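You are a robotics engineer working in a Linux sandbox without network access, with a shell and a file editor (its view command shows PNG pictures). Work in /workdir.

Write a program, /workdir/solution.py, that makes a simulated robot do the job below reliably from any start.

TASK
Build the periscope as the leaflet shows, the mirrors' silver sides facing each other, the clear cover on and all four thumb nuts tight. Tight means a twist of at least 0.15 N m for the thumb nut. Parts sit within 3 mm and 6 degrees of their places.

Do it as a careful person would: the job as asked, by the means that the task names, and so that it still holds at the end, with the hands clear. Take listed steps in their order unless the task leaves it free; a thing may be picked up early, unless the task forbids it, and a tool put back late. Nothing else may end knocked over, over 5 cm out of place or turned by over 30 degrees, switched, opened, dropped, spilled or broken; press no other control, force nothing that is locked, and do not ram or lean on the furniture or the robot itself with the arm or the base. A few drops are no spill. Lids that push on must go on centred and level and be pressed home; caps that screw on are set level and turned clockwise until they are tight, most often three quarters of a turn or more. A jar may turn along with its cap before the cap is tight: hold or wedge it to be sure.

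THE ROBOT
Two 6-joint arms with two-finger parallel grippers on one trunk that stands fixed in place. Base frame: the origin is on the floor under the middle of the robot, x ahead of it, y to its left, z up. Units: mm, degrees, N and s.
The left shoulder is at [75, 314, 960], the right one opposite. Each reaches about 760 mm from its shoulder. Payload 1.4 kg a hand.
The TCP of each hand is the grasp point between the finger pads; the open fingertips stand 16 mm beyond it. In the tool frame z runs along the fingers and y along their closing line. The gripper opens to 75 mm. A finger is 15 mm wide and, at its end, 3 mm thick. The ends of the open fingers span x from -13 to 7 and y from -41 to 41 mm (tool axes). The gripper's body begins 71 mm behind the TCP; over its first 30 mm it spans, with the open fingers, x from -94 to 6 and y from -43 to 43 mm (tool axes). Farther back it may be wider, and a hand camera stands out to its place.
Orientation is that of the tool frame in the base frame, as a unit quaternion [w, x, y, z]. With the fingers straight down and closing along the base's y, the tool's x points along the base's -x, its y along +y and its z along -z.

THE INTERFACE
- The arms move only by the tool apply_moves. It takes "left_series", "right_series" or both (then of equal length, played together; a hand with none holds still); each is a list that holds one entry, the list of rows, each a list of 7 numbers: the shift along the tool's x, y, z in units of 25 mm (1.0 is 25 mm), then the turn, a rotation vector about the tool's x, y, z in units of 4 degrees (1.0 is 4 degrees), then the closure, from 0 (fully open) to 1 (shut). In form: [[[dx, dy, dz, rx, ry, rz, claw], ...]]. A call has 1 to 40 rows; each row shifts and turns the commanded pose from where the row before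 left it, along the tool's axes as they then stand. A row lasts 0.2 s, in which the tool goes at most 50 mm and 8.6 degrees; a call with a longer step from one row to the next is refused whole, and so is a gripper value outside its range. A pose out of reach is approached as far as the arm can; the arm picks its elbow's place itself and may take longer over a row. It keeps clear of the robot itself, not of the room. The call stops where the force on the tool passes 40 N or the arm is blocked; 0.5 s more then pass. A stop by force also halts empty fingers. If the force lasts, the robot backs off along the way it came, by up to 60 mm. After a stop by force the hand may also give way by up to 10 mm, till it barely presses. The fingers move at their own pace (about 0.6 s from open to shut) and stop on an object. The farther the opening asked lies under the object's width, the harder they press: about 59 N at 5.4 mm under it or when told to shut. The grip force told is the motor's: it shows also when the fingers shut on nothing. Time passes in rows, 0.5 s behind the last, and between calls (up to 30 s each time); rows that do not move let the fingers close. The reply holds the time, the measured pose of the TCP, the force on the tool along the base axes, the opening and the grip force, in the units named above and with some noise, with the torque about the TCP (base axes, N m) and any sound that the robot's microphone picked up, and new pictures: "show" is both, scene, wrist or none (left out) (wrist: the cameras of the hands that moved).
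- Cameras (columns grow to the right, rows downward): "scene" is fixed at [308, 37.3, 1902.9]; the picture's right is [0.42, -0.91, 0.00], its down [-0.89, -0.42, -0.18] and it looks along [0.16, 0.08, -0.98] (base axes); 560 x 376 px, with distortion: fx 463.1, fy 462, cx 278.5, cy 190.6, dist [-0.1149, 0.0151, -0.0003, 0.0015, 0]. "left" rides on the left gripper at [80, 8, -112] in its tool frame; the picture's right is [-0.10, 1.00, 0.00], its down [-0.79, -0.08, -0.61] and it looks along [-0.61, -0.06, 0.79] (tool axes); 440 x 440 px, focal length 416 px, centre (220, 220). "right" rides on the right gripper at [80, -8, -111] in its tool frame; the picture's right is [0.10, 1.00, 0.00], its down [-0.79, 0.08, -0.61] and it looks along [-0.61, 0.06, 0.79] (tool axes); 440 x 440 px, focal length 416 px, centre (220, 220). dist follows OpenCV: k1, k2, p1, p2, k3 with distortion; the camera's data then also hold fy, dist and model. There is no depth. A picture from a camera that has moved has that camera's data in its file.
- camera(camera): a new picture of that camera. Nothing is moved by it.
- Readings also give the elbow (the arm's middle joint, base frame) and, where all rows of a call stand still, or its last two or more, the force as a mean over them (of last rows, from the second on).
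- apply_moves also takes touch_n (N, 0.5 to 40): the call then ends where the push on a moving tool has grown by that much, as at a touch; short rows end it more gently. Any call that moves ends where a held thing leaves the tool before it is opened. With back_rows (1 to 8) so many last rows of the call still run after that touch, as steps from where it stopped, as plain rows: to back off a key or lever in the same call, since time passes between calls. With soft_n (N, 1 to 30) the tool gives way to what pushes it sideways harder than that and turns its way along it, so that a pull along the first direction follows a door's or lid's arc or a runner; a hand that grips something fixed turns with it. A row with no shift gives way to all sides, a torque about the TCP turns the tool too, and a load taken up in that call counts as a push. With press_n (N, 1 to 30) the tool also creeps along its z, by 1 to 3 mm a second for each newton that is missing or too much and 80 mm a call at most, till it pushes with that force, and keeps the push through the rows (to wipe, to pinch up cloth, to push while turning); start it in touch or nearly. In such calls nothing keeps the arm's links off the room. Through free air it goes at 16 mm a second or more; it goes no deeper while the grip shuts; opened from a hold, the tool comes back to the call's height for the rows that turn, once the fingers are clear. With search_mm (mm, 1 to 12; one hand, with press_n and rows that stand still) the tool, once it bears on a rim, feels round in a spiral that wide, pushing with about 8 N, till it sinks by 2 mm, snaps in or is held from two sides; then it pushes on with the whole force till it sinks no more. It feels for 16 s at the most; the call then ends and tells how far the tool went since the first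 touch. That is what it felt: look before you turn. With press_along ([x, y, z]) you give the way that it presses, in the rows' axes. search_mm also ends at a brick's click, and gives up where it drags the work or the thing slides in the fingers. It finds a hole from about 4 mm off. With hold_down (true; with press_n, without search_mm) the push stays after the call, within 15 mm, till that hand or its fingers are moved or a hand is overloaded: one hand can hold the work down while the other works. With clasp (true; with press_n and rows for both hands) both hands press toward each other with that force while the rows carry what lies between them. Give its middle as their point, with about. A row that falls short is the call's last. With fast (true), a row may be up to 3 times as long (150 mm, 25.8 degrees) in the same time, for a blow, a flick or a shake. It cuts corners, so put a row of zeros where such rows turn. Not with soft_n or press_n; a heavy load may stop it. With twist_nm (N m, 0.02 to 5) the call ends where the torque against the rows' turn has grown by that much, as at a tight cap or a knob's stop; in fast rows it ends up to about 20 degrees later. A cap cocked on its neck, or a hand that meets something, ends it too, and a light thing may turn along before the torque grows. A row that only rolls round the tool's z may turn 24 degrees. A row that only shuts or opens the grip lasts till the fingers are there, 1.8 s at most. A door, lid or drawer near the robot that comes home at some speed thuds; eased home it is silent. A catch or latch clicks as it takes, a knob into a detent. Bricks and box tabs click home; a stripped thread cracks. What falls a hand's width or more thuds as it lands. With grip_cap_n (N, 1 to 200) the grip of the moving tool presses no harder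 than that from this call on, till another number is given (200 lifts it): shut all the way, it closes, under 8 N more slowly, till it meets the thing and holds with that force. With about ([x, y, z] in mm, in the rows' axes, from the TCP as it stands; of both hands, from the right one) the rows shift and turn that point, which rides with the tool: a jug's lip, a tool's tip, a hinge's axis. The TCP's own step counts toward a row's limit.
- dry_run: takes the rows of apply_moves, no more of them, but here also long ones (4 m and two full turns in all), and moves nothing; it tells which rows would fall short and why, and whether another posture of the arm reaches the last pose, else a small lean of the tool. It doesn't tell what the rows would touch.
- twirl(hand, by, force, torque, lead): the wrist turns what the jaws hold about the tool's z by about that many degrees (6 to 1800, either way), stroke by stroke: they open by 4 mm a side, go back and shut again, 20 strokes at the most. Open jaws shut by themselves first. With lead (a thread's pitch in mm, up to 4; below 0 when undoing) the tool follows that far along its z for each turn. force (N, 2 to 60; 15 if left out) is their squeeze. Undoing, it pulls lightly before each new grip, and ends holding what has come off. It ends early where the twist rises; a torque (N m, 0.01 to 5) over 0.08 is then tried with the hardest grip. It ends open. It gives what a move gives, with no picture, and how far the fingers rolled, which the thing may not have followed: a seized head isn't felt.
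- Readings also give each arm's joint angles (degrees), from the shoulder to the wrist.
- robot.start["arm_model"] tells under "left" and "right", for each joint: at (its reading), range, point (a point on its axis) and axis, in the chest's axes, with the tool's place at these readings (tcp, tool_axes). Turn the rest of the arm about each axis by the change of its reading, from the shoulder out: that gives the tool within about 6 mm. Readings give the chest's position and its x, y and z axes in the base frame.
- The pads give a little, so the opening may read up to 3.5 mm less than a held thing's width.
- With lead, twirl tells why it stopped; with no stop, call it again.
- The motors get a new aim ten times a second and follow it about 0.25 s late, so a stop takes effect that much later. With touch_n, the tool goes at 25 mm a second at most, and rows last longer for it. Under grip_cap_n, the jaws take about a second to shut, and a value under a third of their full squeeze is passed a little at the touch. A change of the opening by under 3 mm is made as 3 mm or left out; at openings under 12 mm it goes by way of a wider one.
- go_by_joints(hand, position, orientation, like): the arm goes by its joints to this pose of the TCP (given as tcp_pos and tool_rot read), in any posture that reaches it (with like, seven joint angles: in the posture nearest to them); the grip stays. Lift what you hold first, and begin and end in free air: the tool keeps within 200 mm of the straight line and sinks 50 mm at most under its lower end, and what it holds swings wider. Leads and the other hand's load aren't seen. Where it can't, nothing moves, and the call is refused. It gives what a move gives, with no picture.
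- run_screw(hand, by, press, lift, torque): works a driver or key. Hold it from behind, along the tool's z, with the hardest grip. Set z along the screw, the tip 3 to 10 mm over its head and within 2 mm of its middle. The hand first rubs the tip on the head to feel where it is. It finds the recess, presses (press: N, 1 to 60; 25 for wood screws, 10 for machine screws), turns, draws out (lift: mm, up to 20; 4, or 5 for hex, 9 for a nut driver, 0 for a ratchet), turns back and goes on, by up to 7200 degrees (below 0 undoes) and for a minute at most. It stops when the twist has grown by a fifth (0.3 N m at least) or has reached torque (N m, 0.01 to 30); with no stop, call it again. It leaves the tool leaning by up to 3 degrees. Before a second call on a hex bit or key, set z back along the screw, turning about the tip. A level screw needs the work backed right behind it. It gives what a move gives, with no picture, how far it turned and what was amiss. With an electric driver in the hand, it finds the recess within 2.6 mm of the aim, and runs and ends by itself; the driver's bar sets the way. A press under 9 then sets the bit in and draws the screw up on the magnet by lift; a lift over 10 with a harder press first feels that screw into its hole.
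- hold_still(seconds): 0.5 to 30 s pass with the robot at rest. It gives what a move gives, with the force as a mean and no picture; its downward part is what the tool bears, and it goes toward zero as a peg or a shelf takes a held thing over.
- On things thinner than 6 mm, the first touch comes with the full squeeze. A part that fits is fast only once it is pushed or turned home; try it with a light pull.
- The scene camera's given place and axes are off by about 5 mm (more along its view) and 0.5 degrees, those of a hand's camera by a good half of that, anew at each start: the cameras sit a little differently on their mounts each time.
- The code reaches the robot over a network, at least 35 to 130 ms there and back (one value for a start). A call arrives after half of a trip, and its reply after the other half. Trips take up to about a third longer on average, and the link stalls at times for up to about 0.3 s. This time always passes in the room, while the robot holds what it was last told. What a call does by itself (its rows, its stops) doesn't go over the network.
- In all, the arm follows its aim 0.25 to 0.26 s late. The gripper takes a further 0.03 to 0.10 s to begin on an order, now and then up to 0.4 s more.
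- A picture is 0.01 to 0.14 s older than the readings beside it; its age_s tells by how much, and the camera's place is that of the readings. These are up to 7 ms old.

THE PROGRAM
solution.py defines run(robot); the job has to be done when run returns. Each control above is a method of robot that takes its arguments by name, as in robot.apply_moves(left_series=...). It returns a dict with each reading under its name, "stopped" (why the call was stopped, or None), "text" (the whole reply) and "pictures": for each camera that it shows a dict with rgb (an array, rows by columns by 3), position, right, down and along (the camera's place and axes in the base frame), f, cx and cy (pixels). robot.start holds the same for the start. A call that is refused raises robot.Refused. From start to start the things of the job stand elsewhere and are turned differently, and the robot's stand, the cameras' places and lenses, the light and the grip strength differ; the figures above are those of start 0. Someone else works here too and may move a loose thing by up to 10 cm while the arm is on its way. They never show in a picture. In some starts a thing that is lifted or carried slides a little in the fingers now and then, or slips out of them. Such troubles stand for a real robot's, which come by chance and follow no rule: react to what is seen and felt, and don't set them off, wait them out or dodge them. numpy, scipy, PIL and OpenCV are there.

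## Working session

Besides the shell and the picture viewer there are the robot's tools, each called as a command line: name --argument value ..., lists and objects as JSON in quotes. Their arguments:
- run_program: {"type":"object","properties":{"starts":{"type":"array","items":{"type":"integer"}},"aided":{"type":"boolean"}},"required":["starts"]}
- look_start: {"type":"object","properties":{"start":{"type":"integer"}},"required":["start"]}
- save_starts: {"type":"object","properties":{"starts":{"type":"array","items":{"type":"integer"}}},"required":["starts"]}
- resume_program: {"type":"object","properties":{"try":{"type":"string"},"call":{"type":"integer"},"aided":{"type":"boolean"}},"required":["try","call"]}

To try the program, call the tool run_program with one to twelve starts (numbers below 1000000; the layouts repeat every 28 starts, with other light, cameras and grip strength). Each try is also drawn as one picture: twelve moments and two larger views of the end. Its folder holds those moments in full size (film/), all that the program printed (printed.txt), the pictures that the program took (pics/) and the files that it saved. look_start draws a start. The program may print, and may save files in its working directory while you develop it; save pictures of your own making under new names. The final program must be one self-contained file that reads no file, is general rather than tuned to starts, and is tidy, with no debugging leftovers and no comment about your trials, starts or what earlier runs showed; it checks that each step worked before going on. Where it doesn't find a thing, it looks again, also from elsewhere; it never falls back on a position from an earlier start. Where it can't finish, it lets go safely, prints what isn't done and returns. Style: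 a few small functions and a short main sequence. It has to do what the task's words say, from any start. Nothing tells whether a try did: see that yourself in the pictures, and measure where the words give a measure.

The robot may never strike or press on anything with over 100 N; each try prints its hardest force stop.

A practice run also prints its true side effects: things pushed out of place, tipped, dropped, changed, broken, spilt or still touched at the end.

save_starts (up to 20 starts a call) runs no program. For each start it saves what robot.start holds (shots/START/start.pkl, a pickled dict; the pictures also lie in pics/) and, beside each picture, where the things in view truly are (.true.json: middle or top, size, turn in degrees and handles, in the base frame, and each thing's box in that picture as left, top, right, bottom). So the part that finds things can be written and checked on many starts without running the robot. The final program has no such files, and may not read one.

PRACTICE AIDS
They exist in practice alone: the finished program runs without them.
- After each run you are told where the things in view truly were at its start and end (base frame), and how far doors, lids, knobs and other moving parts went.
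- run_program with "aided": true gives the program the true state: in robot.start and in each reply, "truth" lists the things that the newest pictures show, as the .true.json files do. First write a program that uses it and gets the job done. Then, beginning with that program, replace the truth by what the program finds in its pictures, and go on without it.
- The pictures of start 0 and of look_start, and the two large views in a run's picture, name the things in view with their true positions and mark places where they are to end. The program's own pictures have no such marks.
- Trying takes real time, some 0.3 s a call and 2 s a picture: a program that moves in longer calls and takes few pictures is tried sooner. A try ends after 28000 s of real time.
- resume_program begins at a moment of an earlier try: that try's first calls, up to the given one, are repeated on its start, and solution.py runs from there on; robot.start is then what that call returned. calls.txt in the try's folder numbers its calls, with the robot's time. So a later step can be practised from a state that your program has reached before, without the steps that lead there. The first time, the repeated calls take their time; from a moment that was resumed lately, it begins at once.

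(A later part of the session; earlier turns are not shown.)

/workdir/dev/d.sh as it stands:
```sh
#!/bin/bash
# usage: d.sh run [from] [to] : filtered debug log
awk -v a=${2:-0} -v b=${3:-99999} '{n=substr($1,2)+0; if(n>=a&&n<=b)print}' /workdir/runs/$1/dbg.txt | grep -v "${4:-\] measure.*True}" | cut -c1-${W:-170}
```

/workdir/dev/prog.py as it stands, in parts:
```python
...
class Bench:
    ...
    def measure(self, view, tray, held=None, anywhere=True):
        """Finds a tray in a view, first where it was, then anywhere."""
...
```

```bash
cd /workdir; cat > dev/n.sh <<'E'
#!/bin/bash
# nut stage summary
n=${2:-$(grep "DONE the cover" /workdir/runs/$1/dbg.txt | tr -d '[]' | cut -d' ' -f1)}
W=${W:-140} /workdir/dev/d.sh $1 $n ${3:-9999} "zzz" | grep -v "   estimate\|stroke\|measure.*cover's\|measure.*True\|  ! .*torque grew\|TIME\|find_nut\|nut again\|spots\|work place\|grasp r\|in hand nut\|set down"
E
chmod +x dev/n.sh; dev/n.sh 017_start2 | head -90
```

```text
[549] cover seat [-0.28 -0.61  0.15  0.15  0.18 -0.05] 0.9223300970873787
[549] DONE the cover
[570] grip tilt 0 [ 453.37 -350.06  762.75] az 30 lean -0 side -0 room 38.3 clear 4.8 share 0.89 cost 0.00 w 26 None
[593]   thread 0 [-0.97  0.04  0.4   0.59 -0.   -0.34] [4.4 3.5 9.4] [-0.49, 0.26, 0.05]
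[602] nut height [118.94 -48.79  71.87] 1.0 [349.24  28.38] [ 461.38   91.35 -128.27]
[625] nut height [119.34 -48.63  70.73] 0.972972972972973 [348.67  28.83] [ 460.77   92.39 -128.24]
[643] nut height [119.11 -48.54  69.23] 0.9459459459459459 [348.85  29.62] [ 460.81   92.87 -128.36]
[661] nut height [119.37 -48.66  67.71] 0.9864864864864865 [349.01  29.64] [ 461.22   93.03 -128.36]
[671] nut height [119.4  -48.62  66.83] 0.9864864864864865 [348.56  29.66] [ 460.72   93.25 -128.28]
[672] DONE thumb nut 1
[693] grip tilt 180 [ 584.08 -400.15  744.84] az -130 lean -36 side 0 room 9.1 clear 3.3 share 0.44 cost 2.28 w 26 44
[716] grip tilt 90 [ 415.76 -311.97  765.8 ] az 0 lean -16 side -0 room 18.9 clear 6.8 share 1.00 cost 2.00 w 18 -38
[743] grip tilt 90 [ 422.85 -256.62  765.64] az 30 lean 44 side -0 room 5.1 clear 4.5 share 1.00 cost 1.20 w 26 -38
[768] grip tilt 0 [ 419.74 -251.48  763.62] az 40 lean -0 side -0 room 42.9 clear 5.6 share 0.89 cost 0.00 w 26 None
[794]   thread 0 [-1.14 -1.97  2.09 -0.3   0.14 -0.21] [-0.5  0.8  6.2] [0.0, 0.02, 0.02]
[795]   thread 0 [-0.5  -0.28 -2.71 -0.05 -0.37 -0.06] [0.3 0.5 2.5] [0.01, 0.1, 0.04]
[804] nut height [118.75  49.68  70.03] 0.9864864864864865 [424.7  -34.82] [ 461.8    88.23 -129.47]
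[828] nut height [119.41  49.51  69.63] 0.972972972972973 [422.98 -33.9 ] [ 460.11   89.85 -129.15]
[846] nut height [119.39  49.58  68.16] 0.972972972972973 [420.86 -33.42] [ 458.51   90.26 -129.43]
[865] nut height [119.35  49.56  67.26] 0.972972972972973 [419.2  -33.15] [ 457.64   90.26 -129.82]
[871] nut height [119.32  49.52  66.45] 0.9594594594594594 [419.37 -33.39] [ 457.74   89.99 -129.81]
[872] DONE thumb nut 2
[872] route board 22 [ 457.74   89.99 -129.81] [ 397.74    9.99 -255.81]
[883] grasp l [ 0.12 -0.12 -0.2  -0.09 -0.08  0.13] 21.7
[974] grip tilt 0 [ 378.41 -321.71  763.27] az 40 lean -0 side 0 room 37.7 clear 5.3 share 0.89 cost 0.00 w 26 None
[999]   thread 0 [-0.43  0.36 -0.49  0.21  0.17 -0.05] [0.3 2.  6.2] [0.13, 0.03, 0.01]
[1008] nut height [-119.09   48.96   70.45] 0.9054054054054054 [ 380.3  -115.47] [ 395.86   12.17 -254.42]
[1028] nut height [-118.98   48.93   69.86] 0.972972972972973 [ 379.55 -115.  ] [ 395.07   12.68 -254.55]
[1046] nut height [-119.07   48.98   68.44] 0.972972972972973 [ 380.43 -114.76] [ 395.74   13.03 -254.49]
[1064] nut height [-119.1    48.97   66.89] 0.972972972972973 [ 380.17 -115.33] [ 395.92   12.5  -254.68]
[1065] DONE thumb nut 3
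[1135]   ! apply_moves {} None ["right hand out of reach, approached as far as the arm can: row 16 (row 16: the arm would meet the robot's b
[1136]   ! apply_moves {} None ["right hand out of reach, approached as far as the arm can: row 1 (row 1: the arm would meet the robot's bod
[1163]   ! apply_moves {} None ["right hand out of reach, approached as far as the arm can: row 28 (row 28: the arm would meet the robot's b
[1164]   ! apply_moves {} None ["right hand out of reach, approached as far as the arm can: row 1 (row 1: the arm would meet the robot's bod
[1167]   ! apply_moves {} None ["right hand out of reach, approached as far as the arm can: row 1 (row 1: the arm would meet the robot's bod
[1168]   ! apply_moves {} None ["right hand out of reach, approached as far as the arm can: row 1 (row 1: the arm would meet the robot's bod
[1171]   ! apply_moves {} None ["right hand out of reach, approached as far as the arm can: row 21 (row 21: the arm would meet the robot's b
[1172]   ! apply_moves {} None ["right hand out of reach, approached as far as the arm can: row 1 (row 1: the arm would meet the robot's bod
[1175]   ! apply_moves {} None ["right hand out of reach, approached as far as the arm can: row 1 (row 1: the arm would meet the robot's bod
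[1176]   ! apply_moves {} None ["right hand out of reach, approached as far as the arm can: row 1 (row 1: the arm would meet the robot's bod
[1179]   ! apply_moves {} None ["right hand out of reach, approached as far as the arm can: row 18 (row 18: the arm would meet the robot's b
[1180]   ! apply_moves {} None ["right hand out of reach, approached as far as the arm can: row 1 (row 1: the arm would meet the robot's bod
[1183]   ! apply_moves {} None ["right hand out of reach, approached as far as the arm can: row 1 (row 1: the arm would meet the robot's bod
[1184]   ! apply_moves {} None ["right hand out of reach, approached as far as the arm can: row 1 (row 1: the arm would meet the robot's bod
[1187]   ! apply_moves {} None ["right hand out of reach, approached as far as the arm can: row 1 (row 1: the arm would meet the robot's bod
[1188]   ! apply_moves {} None ["right hand out of reach, approached as far as the arm can: row 1 (row 1: the arm would meet the robot's bod
[1191]   ! apply_moves {} None ["right hand out of reach, approached as far as the arm can: row 1 (row 1: the arm would meet the robot's bod
[1192]   ! apply_moves {} None ["right hand out of reach, approached as far as the arm can: row 1 (row 1: the arm would meet the robot's bod
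[1254] FAILED fit_nut () no loose nut is to be seen
[1279] grip tilt 180 [ 633.41 -405.4   745.45] az -130 lean -36 side 0 room 7.2 clear 3.9 share 0.44 cost 2.28 w 26 44
[1306] grip tilt 90 [ 416.67 -317.71  765.43] az 75 lean -36 side -0 room 26.3 clear 6.1 share 1.00 cost 1.25 w 26 44
[1333] grip tilt 0 [ 416.11 -311.74  763.53] az 20 lean 0 side -0 room 43.1 clear 5.5 share 0.89 cost 0.00 w 26 None
[1348] measure r board False [0, 150] [ 395.62   12.11 -254.78] d [0. 0. 0.] local 
[1352] measure r board False [3, 192] [ 395.62   12.11 -254.78] d [0. 0. 0.] local 
[1355] measure r board False [0, 289] [ 395.62   12.11 -254.78] d [0. 0. 0.] local 
[1358] measure r board False [1, 239] [ 395.62   12.11 -254.78] d [0. 0. 0.] local 
[1361] measure r board False [10, 345] [ 395.62   12.11 -254.78] d [0. 0. 0.] local 
[1364] measure r board False [0, 201] [ 395.62   12.11 -254.78] d [0. 0. 0.] local 
[1367] measure r board False [1, 241] [ 395.62   12.11 -254.78] d [0. 0. 0.] local 
[1370] measure r board False [10, 203] [ 395.62   12.11 -254.78] d [0. 0. 0.] local 
[1373] measure r board False [4, 204] [ 395.62   12.11 -254.78] d [0. 0. 0.] local 
[1376] measure r board False [0, 153] [ 395.62   12.11 -254.78] d [0. 0. 0.] local 
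[1379] measure r board False [5, 240] [ 395.62   12.11 -254.78] d [0. 0. 0.] local 
[1382] measure r board False [15, 152] [ 395.62   12.11 -254.78] d [0. 0. 0.] local 
[1385] measure r board False [11, 54] [ 395.62   12.11 -254.78] d [0. 0. 0.] local 
[1385] FAILED fit_nut () the board is not to be seen
[1413] grip tilt 0 [ 417.65 -313.29  763.47] az 30 lean -0 side -0 room 43.3 clear 5.5 share 0.89 cost 0.00 w 26 None
[1429] measure r board False [0, 151] [ 395.7    12.2  -254.78] d [0. 0. 0.] local 
[1433] measure r board False [0, 175] [ 395.7    12.2  -254.78] d [0. 0. 0.] local 
[1436] measure r board False [4, 236] [ 395.7    12.2  -254.78] d [0. 0. 0.] local 
[1439] measure r board False [0, 242] [ 395.7    12.2  -254.78] d [0. 0. 0.] local 
[1442] measure r board False [7, 191] [ 395.7    12.2  -254.78] d [0. 0. 0.] local 
[1445] measure r board False [1, 238] [ 395.7    12.2  -254.78] d [0. 0. 0.] local 
[1448] measure r board False [14, 231] [ 395.7    12.2  -254.78] d [0. 0. 0.] local 
[1451] measure r board False [3, 222] [ 395.7    12.2  -254.78] d [0. 0. 0.] local 
[1454] measure r board False [4, 233] [ 395.7    12.2  -254.78] d [0. 0. 0.] local 
[1457] measure r board False [0, 154] [ 395.7    12.2  -254.78] d [0. 0. 0.] local 
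[1460] measure r board False [8, 170] [ 395.7    12.2  -254.78] d [0. 0. 0.] local 
[1463] measure r board False [17, 179] [ 395.7    12.2  -254.78] d [0. 0. 0.] local 
[1466] measure r board False [5, 35] [ 395.7    12.2  -254.78] d [0. 0. 0.] local 
[1466] FAILED fit_nut () the board is not to be seen
[1494] grip tilt 0 [ 420.5  -311.94  763.17] az 60 lean 0 side 0 room 45.2 clear 5.2 share 0.89 cost 0.00 w 26 None
[1507] measure r board False [0, 150] [ 395.74   12.24 -254.79] d [0. 0. 0.] local 
[1511] measure r board False [9, 223] [ 395.74   12.24 -254.79] d [0. 0. 0.] local 
[1514] measure r board False [0, 204] [ 395.74   12.24 -254.79] d [0. 0. 0.] local 
[1517] measure r board False [1, 233] [ 395.74   12.24 -254.79] d [0. 0. 0.] local 
[1520] measure r board False [12, 225] [ 395.74   12.24 -254.79] d [0. 0. 0.] local 
[1523] measure r board False [1, 199] [ 395.74   12.24 -254.79] d [0. 0. 0.] local 
[1526] measure r board False [9, 225] [ 395.74   12.24 -254.79] d [0. 0. 0.] local 
```

```bash
cd /workdir; dev/n.sh 017_start21 | head -30; dev/n.sh 017_start3 | head -40
```

```text
[441] cover seat [-0.17  0.16  0.42  0.31 -0.01 -0.14] 0.9440559440559441
[441] DONE the cover
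[462] grip tilt 0 [ 349.1  -439.96  763.79] az -40 lean -0 side 0 room 40.3 clear 5.8 share 0.89 cost 0.00 w 26 None
[485]   thread 0 [-1.19  1.35  0.91  0.21  0.27  0.17] [-4.3 -5.6  2.2] [0.22, -0.3, -0.01]
[494] nut height [118.77 -48.57  72.52] 0.96 [275.31 109.75] [388.67  49.49 174.27]
[514] nut height [119.77 -47.3   72.63] 0.96 [274.59 111.6 ] [388.61  51.58 173.84]
[532] nut height [119.25 -48.    70.83] 0.918918918918919 [274.19 113.73] [387.41  52.62 173.58]
[556] nut height [118.93 -47.81  70.15] 0.972972972972973 [274.56 114.42] [387.17  53.12 173.35]
[574] nut height [119.21 -47.95  68.2 ] 0.9466666666666667 [273.07 114.68] [386.13  53.47 173.48]
[588] measure r board False [2, 150] [386.13  53.47 173.48] d [0. 0. 0.] local 
[588] FAILED fit_nut () the nut does not go down, or the board has moved
[595] measure r board False [26, 67] [386.13  53.47 173.48] d [0. 0. 0.] local 
[602] measure r board False [31, 70] [388.19  51.19 172.75] d [0. 0. 0.] local 
[609] measure r board False [18, 70] [388.4   51.09 172.8 ] d [0. 0. 0.] local 
[613] FAILED fit_nut () the board is not where the arm can work on it
[618] measure r board False [16, 69] [388.41  51.02 172.76] d [0. 0. 0.] local 
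[625] measure r board False [31, 70] [388.48  51.02 172.78] d [0. 0. 0.] local 
[632] measure r board False [16, 71] [388.46  50.98 172.8 ] d [0. 0. 0.] local 
[636] FAILED fit_nut () the board is not where the arm can work on it
[641] measure r board False [15, 70] [388.46  50.94 172.8 ] d [0. 0. 0.] local 
[648] measure r board False [13, 69] [388.54  50.89 172.79] d [0. 0. 0.] local 
[655] measure r board False [15, 73] [388.57  50.85 172.78] d [0. 0. 0.] local 
[659] FAILED fit_nut () the board is not where the arm can work on it
[664] measure r board False [15, 69] [388.62  50.85 172.78] d [0. 0. 0.] local 
[671] measure r board False [15, 72] [388.64  50.83 172.78] d [0. 0. 0.] local 
[678] measure r board False [14, 71] [388.65  50.84 172.79] d [0. 0. 0.] local 
[682] FAILED fit_nut () the board is not where the arm can work on it
[429] cover seat [ 0.11 -0.4   0.72  0.09  0.18 -0.22] 0.9863945578231292
[429] DONE the cover
[450] grip tilt 0 [ 322.23 -474.24  763.47] az 60 lean -0 side 0 room 26.6 clear 5.5 share 0.89 cost 0.00 w 26 None
[474]   thread 0 [ 0.17 -0.28  0.62 -0.25  0.24 -0.14] [2.4 0.6 8.2] [0.17, 0.06, -0.03]
[483] nut height [119.12  49.41  71.74] 1.0 [ 276.77 -104.45] [ 376.07  -22.26 -162.72]
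[507] nut height [119.07  49.54  70.34] 0.9583333333333334 [ 275.28 -102.18] [ 374.94  -20.37 -163.14]
[525] nut height [118.95  49.47  68.71] 0.8918918918918919 [ 275.64 -101.29] [ 375.2  -19.6 -163.2]
[543] nut height [118.89  49.46  67.28] 0.9027777777777778 [ 276.05 -100.18] [ 375.66  -18.68 -163.29]
[553] nut height [118.88  49.39  66.67] 0.8933333333333333 [274.36 -98.06] [ 374.76  -17.49 -163.77]
[554] DONE thumb nut 1
[575] grip tilt 0 [ 431.95 -460.33  762.59] az 20 lean 0 side -0 room 38.0 clear 4.6 share 0.89 cost 0.00 w 26 None
[605]   thread 0 [-0.21 -0.18  3.61  0.09  0.11 -0.08] [1.3 0.6 9.7] [-0.04, -0.03, -0.03]
[606]   thread 0 [ 0.42 -0.83 -0.44  0.1   0.09 -0.08] [ 0.9 -1.6  8.5] [0.23, -0.04, -0.05]
[615] nut height [118.87 -48.46  73.44] 0.9733333333333334 [247.86  -4.96] [ 375.26  -18.95 -163.99]
[639] nut height [119.38 -48.53  71.49] 0.8 [246.21  -3.96] [ 374.42  -17.66 -163.94]
[657] nut height [118.91 -48.39  70.57] 0.8783783783783784 [245.63  -4.4 ] [ 373.44  -17.24 -163.59]
[675] nut height [118.83 -48.52  68.82] 0.84 [245.21  -4.36] [ 372.99  -16.95 -163.41]
[693] nut height [118.48 -48.69  68.1 ] 0.92 [244.62  -4.86] [ 372.21  -16.79 -163.  ]
[711] measure r board False [4, 90] [ 372.21  -16.79 -163.  ] d [0. 0. 0.] local 
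[711] FAILED fit_nut () the nut does not go down, or the board has moved
[718] measure r board False [10, 55] [ 372.21  -16.79 -163.  ] d [0. 0. 0.] local 
[728] nut height [118.92 -48.84  67.27] 0.9864864864864865 [242.94  -4.12] [ 365.72  -44.2  -175.41]
[736] measure r board False [12, 104] [ 365.72  -44.2  -175.41] d [0. 0. 0.] local 
[736] FAILED fit_nut () the nut does not go down, or the board has moved
[743] measure r board False [6, 63] [ 365.72  -44.2  -175.41] d [0. 0. 0.] local 
[750] measure r board False [24, 63] [ 337.3   -92.53 -200.36] d [0. 0. 0.] local 
[757] measure r board False [26, 63] [ 337.23  -92.54 -200.33] d [0. 0. 0.] local 
[761] FAILED fit_nut () the board is not where the arm can work on it
[766] measure r board False [33, 78] [ 337.05  -92.51 -200.31] d [0. 0. 0.] local 
[773] measure r board False [24, 76] [ 336.91  -92.6  -200.3 ] d [0. 0. 0.] local 
[780] measure r board False [25, 74] [ 336.86  -92.66 -200.3 ] d [0. 0. 0.] local 
[784] FAILED fit_nut () the board is not where the arm can work on it
[789] measure r board False [28, 78] [ 336.8   -92.69 -200.3 ] d [0. 0. 0.] local 
[796] measure r board False [25, 75] [ 336.81  -92.73 -200.3 ] d [0. 0. 0.] local 
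[803] measure r board False [26, 75] [ 336.79  -92.72 -200.29] d [0. 0. 0.] local 
[807] FAILED fit_nut () the board is not where the arm can work on it
```

```bash
cd /workdir; W=330 dev/d.sh 017_start2 1065 1135 | grep -v "   estimate\|measure" | head -30; grep "heard" runs/017_start2/calls2.txt | cut -c1-200; echo; dev/n.sh 017_start10 | cut -c1-130 | grep -v "grip tilt\|thread"
```

```text
[1065] DONE thumb nut 3
[1065] TIME 1318.6 1595.1 real 2915 cpu 45
[1080] spots [(array([ 631., -406.,  750.]), 2), (array([ 661., -413.,  750.]), 2), (array([ 662., -451.,  750.]), 7), (array([ 675., -376.,  750.]), 2), (array([ 369., -164.,  750.]), 1), (array([ 617., -559.,  750.]), 1), (array([ 664., -512.,  750.]), 1), (array([ 774., -435.,  750.]), 1), (array([ 781., -363.,  750.]), 1)]
[1134] spots [(array([148.,  -4., 750.]), 3), (array([ 270., -372.,  750.]), 5), (array([ 367., -222.,  750.]), 2), (array([ 628., -404.,  750.]), 4), (array([ 653., -482.,  750.]), 2), (array([ 658., -409.,  750.]), 2), (array([ 662., -445.,  750.]), 9), (array([ 676., -380.,  750.]), 4), (array([ 769., -392.,  750.]), 2), (arr
[1135]   ! apply_moves {} None ["right hand out of reach, approached as far as the arm can: row 16 (row 16: the arm would meet the robot's body; short by 9.0 mm and 3.0 degrees)"]
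1163 1709.3 apply_moves r {} [224.7, 11.5, 824.9] F [-0.3, -2.8, 0.0] M [0.04, 0.01, -0.04] op 74.5 0.0  ["right hand out of reach, approached as far as the arm can: row 28 (row 28: the arm would meet

[517] cover seat [ 0.45  0.11  0.47  0.31  0.32 -0.14] 0.9741379310344828
[517] DONE the cover
[571] nut height [-118.73  -49.43   70.3 ] 0.8666666666666667 [369.17 -46.09] [449.56  54.08  28.8 ]
[591] nut height [-119.02  -49.67   69.94] 0.76 [368.33 -44.23] [448.53  56.66  28.94]
[609] nut height [-118.87  -49.6    68.05] 0.7297297297297297 [367.47 -43.29] [447.82  57.38  28.79]
[623] nut height [-118.86  -49.69   67.17] 0.7333333333333333 [367.56 -42.75] [447.87  57.93  28.74]
[632] nut height [-119.24  -49.35   66.18] 0.7571428571428571 [363.74 -40.6 ] [446.11  58.81  27.94]
[634] DONE thumb nut 1
[634] route board 20 [446.11  58.81  27.94] [426.11  -1.19 -86.06]
[649] grasp l [-0.42  0.19  0.18  0.07 -0.08 -0.12] 21.8
[721] nut height [118.94 -48.94  71.17] 0.9594594594594594 [ 380.28 -122.28] [421.97  -0.12 -86.42]
[740] nut height [119.37 -49.12  70.31] 0.8783783783783784 [ 379.86 -120.08] [421.13   2.1  -86.25]
[758] nut height [119.49 -49.05  68.85] 0.9054054054054054 [ 380.19 -120.77] [421.     1.8  -86.09]
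[776] nut height [119.26 -48.98  66.87] 0.9324324324324325 [ 381.03 -119.5 ] [421.43   2.85 -85.94]
[777] DONE thumb nut 2
[833] nut height [119.3   49.31  70.76] 0.9733333333333334 [ 479.49 -115.57] [422.69   0.33 -86.29]
[853] nut height [119.31  49.19  70.21] 0.9866666666666667 [ 478.4 -113.7] [421.5    1.98 -86.2 ]
[871] nut height [119.48  48.95  68.85] 0.96 [ 477.87 -113.94] [421.39   2.15 -86.33]
[889] nut height [119.46  49.05  67.29] 0.9466666666666667 [ 477.93 -114.82] [421.34   1.3  -86.33]
[895] nut height [119.38  49.06  66.78] 0.96 [ 477.75 -114.29] [420.99   1.59 -86.23]
[896] DONE thumb nut 3
[896] route board 30 [420.99   1.59 -86.23] [420.99   1.59  87.77]
[909] grasp l [-0.3   0.19 -0.69  0.01  0.2  -0.16] 21.8
[930] route board 3 [421.05   1.03  74.7 ] [421.05   1.03  86.7 ]
[942] grasp l [-0.25 -0.47 -1.03  0.17 -0.02  0.13] 21.8
[1018]   ! apply_moves {} None ["right hand out of reach, approached as far as the arm can: row 17 (row 17: the arm would meet the
[1019]   ! apply_moves {} None ["right hand out of reach, approached as far as the arm can: row 1 (row 1: the arm would meet the r
[1022]   ! apply_moves {} None ["right hand out of reach, approached as far as the arm can: row 18 (row 18: the arm would meet the
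[1023]   ! apply_moves {} None ["right hand out of reach, approached as far as the arm can: row 1 (row 1: the arm would meet the r
[1026]   ! apply_moves {} None ["right hand out of reach, approached as far as the arm can: row 16 (row 16: the arm would meet the
[1027]   ! apply_moves {} None ["right hand out of reach, approached as far as the arm can: row 1 (row 1: the arm would meet the r
[1040]   ! apply_moves {} stopped in row 12 (right hand): the force on the tool passed its limit at 48 N (the readings are from af
[1040] FAILED fit_nut () the right arm was stopped on its way
[1117]   ! apply_moves {} None ["right hand out of reach, approached as far as the arm can: row 17 (row 17: the arm would meet the
[1118]   ! apply_moves {} None ["right hand out of reach, approached as far as the arm can: row 1 (row 1: the arm would meet the r
[1121]   ! apply_moves {} None ["right hand out of reach, approached as far as the arm can: row 18 (row 18: the arm would meet the
[1122]   ! apply_moves {} None ["right hand out of reach, approached as far as the arm can: row 1 (row 1: the arm would meet the r
[1180] measure r board False [3, 230] [421.73  -0.18  85.46] d [0. 0. 0.] local 
[1208] nut height [-118.85   48.68   71.13] 0.9866666666666667 [ 461.29 -235.65] [ 509.21 -116.39   90.31]
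[1228] nut height [-119.16   48.98   70.29] 0.9466666666666667 [ 460.58 -233.72] [ 508.45 -114.24   90.56]
[1246] nut height [-119.27   48.78   68.51] 0.972972972972973 [ 459.77 -233.47] [ 508.24 -114.09   90.15]
[1264] nut height [-119.02   48.89   67.21] 0.9733333333333334 [ 459.73 -233.41] [ 508.07 -114.15   90.27]
[1270] nut height [-119.2    48.85   66.55] 0.972972972972973 [ 459.62 -233.17] [ 508.02 -113.81   90.21]
[1271] DONE thumb nut 4
[1277] nut height [-118.94   48.97   66.14] 0.9733333333333334 [ 459.43 -234.33] [ 508.   -114.5    90.21]
[1288] nut height [-118.93   48.76   65.88] 0.9333333333333333 [ 458.94 -232.98] [ 507.72 -114.09   89.99]
[1294] nut height [-119.14   48.58   65.82] 0.9324324324324325 [ 459.2  -233.61] [ 508.02 -114.55   89.87]
[1300] nut height [-119.17   48.7    65.47] 0.96 [ 459.25 -233.07] [ 508.02 -113.99   89.96]
[1306] nut height [-119.14   48.73   65.76] 0.9466666666666667 [ 458.58 -232.73] [ 507.54 -113.69   89.9 ]
[1312] nut height [-119.14   48.85   65.59] 0.9459459459459459 [ 458.37 -232.98] [ 507.18 -113.82   90.02]
[1313] DONE tightening a thumb nut
[1313] route board 9 [ 507.18 -113.82   90.02] [427.18 -43.82  96.02]
[1341] nut height [-119.12  -49.38   66.76] 0.9864864864864865 [ 493.18 -159.94] [433.18 -46.25  95.14]
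[1353] nut height [-119.26  -49.02   66.61] 0.918918918918919 [ 492.97 -158.41] [432.51 -44.67  95.65]
[1359] nut height [-119.13  -49.35   65.89] 0.9054054054054054 [ 492.14 -157.54] [431.57 -43.8   95.54]
[1365] nut height [-119.4   -49.11   66.08] 0.9459459459459459 [ 492.43 -158.  ] [432.11 -43.85  95.48]
[1371] nut height [-119.31  -49.19   65.43] 0.972972972972973 [ 492.55 -157.65] [431.87 -43.79  95.65]
[1377] nut height [-119.25  -49.16   65.42] 0.9864864864864865 [ 492.86 -158.64] [432.31 -44.69  95.58]
[1383] nut height [-119.28  -49.35   65.12] 0.9459459459459459 [ 492.33 -157.43] [431.79 -43.54  95.52]
[1384] DONE tightening a thumb nut
[1390] nut height [-119.21   49.21   65.08] 0.918918918918919 [ 393.96 -168.22] [431.47 -44.22  95.62]
[1396]   ! apply_moves {'twist_nm': 0.2} stopped in row 21 (right hand): the held thing left the tool; the commanded pose is now t
[1400] FAILED tighten_nut () the nut does not go down, or the board has moved
[1410] nut height [-118.88  -49.21   64.83] 1.0 [ 476.98 -172.71] [421.71 -56.77  92.79]
[1419] nut height [-119.41  -49.07   65.35] 1.0 [ 476.62 -172.31] [421.55 -55.65  92.92]
[1425] nut height [-119.37  -49.04   65.53] 1.0 [ 475.97 -172.27] [421.23 -55.45  92.78]
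[1426] DONE tightening a thumb nut
[1432] nut height [-119.07   49.18   65.13] 0.9324324324324325 [ 377.22 -177.08] [420.76 -55.57  92.87]
[1440] nut height [-119.19   49.06   65.59] 0.9333333333333333 [ 376.99 -176.94] [420.49 -55.63  92.65]
[1446] nut height [-119.05   49.15   65.44] 0.9466666666666667 [ 376.33 -177.  ] [420.65 -56.08  92.29]
[1447] DONE tightening a thumb nut
[1454] nut height [118.93  49.5   66.86] 0.972972972972973 [369.39  59.92] [422.3  -56.86  92.05]
[1462] nut height [119.52  49.58  66.77] 0.8918918918918919 [370.43  60.45] [424.75 -56.9   92.38]
[1468] nut height [119.54  49.37  67.06] 0.84 [370.04  60.54] [425.19 -56.46  92.81]
[1474] nut height [119.26  49.52  67.35] 0.9066666666666666 [370.35  60.71] [425.38 -56.13  92.67]
[1480] nut height [119.21  49.37  67.19] 0.9733333333333334 [369.89  60.96] [424.8  -55.85  92.66]
[1486] nut height [119.41  49.31  67.15] 0.96 [370.04  60.72] [425.11 -56.12  92.8 ]
[1492] nut height [119.19  49.27  67.38] 0.9178082191780822 [371.47  60.44] [425.42 -56.66  92.28]
[1498] nut height [119.3   49.63  67.37] 0.9733333333333334 [372.72  61.67] [426.33 -55.92  91.95]
[1506] nut height [119.39  49.44  67.27] 0.972972972972973 [372.24  61.58] [425.83 -56.02  91.99]
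[1512] nut height [119.45  49.34  66.94] 0.918918918918919 [372.67  61.57] [426.14 -56.08  92.  ]
[1513] DONE tightening a thumb nut
[1513] route board 2 [426.14 -56.08  92.  ] [426.14 -56.08  98.  ]
[1527] grasp l [-0.    0.14 -1.67 -0.02  0.27  0.12] 21.8
[1538] measure l board False [31, 51] [423.03 -57.66  95.64] d [0. 0. 0.] local 
[1548] nut height [118.98 -48.78  66.3 ] 0.972972972972973 [459.63  66.81] [423.17 -57.26  95.78]
[1557] nut height [119.15 -48.47  66.62] 0.9324324324324325 [460.26  67.44] [424.27 -56.15  95.93]
[1563] nut height [119.05 -48.84  66.05] 0.8648648648648649 [461.05  67.77] [424.83 -55.75  95.97]
[1569] nut height [119.29 -48.78  66.13] 0.8939393939393939 [462.54  67.76] [426.03 -55.86  95.82]
[1575] nut height [119.26 -48.84  65.94] 0.9230769230769231 [464.28  68.33] [426.55 -54.97  95.26]
[1580] DONE tightening a thumb nut
[1586] nut height [119.32  49.39  66.5 ] 0.9864864864864865 [365.37  57.6 ] [425.98 -56.05  95.29]
[1595] nut height [119.09  49.25  66.9 ] 0.9459459459459459 [366.85  59.21] [426.72 -54.95  95.24]
[1601] nut height [119.3   49.4   67.18] 0.918918918918919 [367.69  59.94] [426.95 -54.79  94.83]
[1607] nut height [119.39  49.37  67.65] 0.9459459459459459 [369.45  59.94] [424.54 -56.85  92.71]
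[1617] measure l board False [10, 95] [424.54 -56.85  92.71] d [0. 0. 0.] local 
[1617] FAILED tighten_nut () the nut does not go down, or the board has moved
[1624] measure l board False [50, 134] [424.54 -56.85  92.71] d [0. 0. 0.] local 
[1634] nut height [119.36  49.53  66.08] 0.9736842105263158 [370.53  62.89] [412.53 -59.37  86.44]
[1641] nut height [119.38  49.48  66.6 ] 0.9324324324324325 [371.35  63.77] [413.59 -58.4   86.6 ]
[1647] nut height [119.29  49.48  66.92] 0.972972972972973 [371.88  63.44] [413.69 -58.72  86.36]
[1653] nut height [119.21  49.49  66.82] 0.9054054054054054 [371.95  63.8 ] [414.11 -58.21  86.53]
[1654] DONE tightening a thumb nut
[1654] route board 2 [414.11 -58.21  86.53] [414.11 -58.21  92.53]
[1670] grasp l [-0.37  0.58 -2.83  0.13  0.11  0.03] 21.8
[1684] nut height [119.17 -48.71  65.48] 0.9864864864864865 [458.59  61.31] [409.65 -58.15  89.87]
[1694] nut height [118.82 -48.76  65.76] 0.9324324324324325 [459.19  61.15] [410.67 -57.82  90.15]
[1700] nut height [118.79 -48.65  65.91] 0.9594594594594594 [459.57  61.42] [411.17 -57.5   90.14]
[1701] DONE tightening a thumb nut
```

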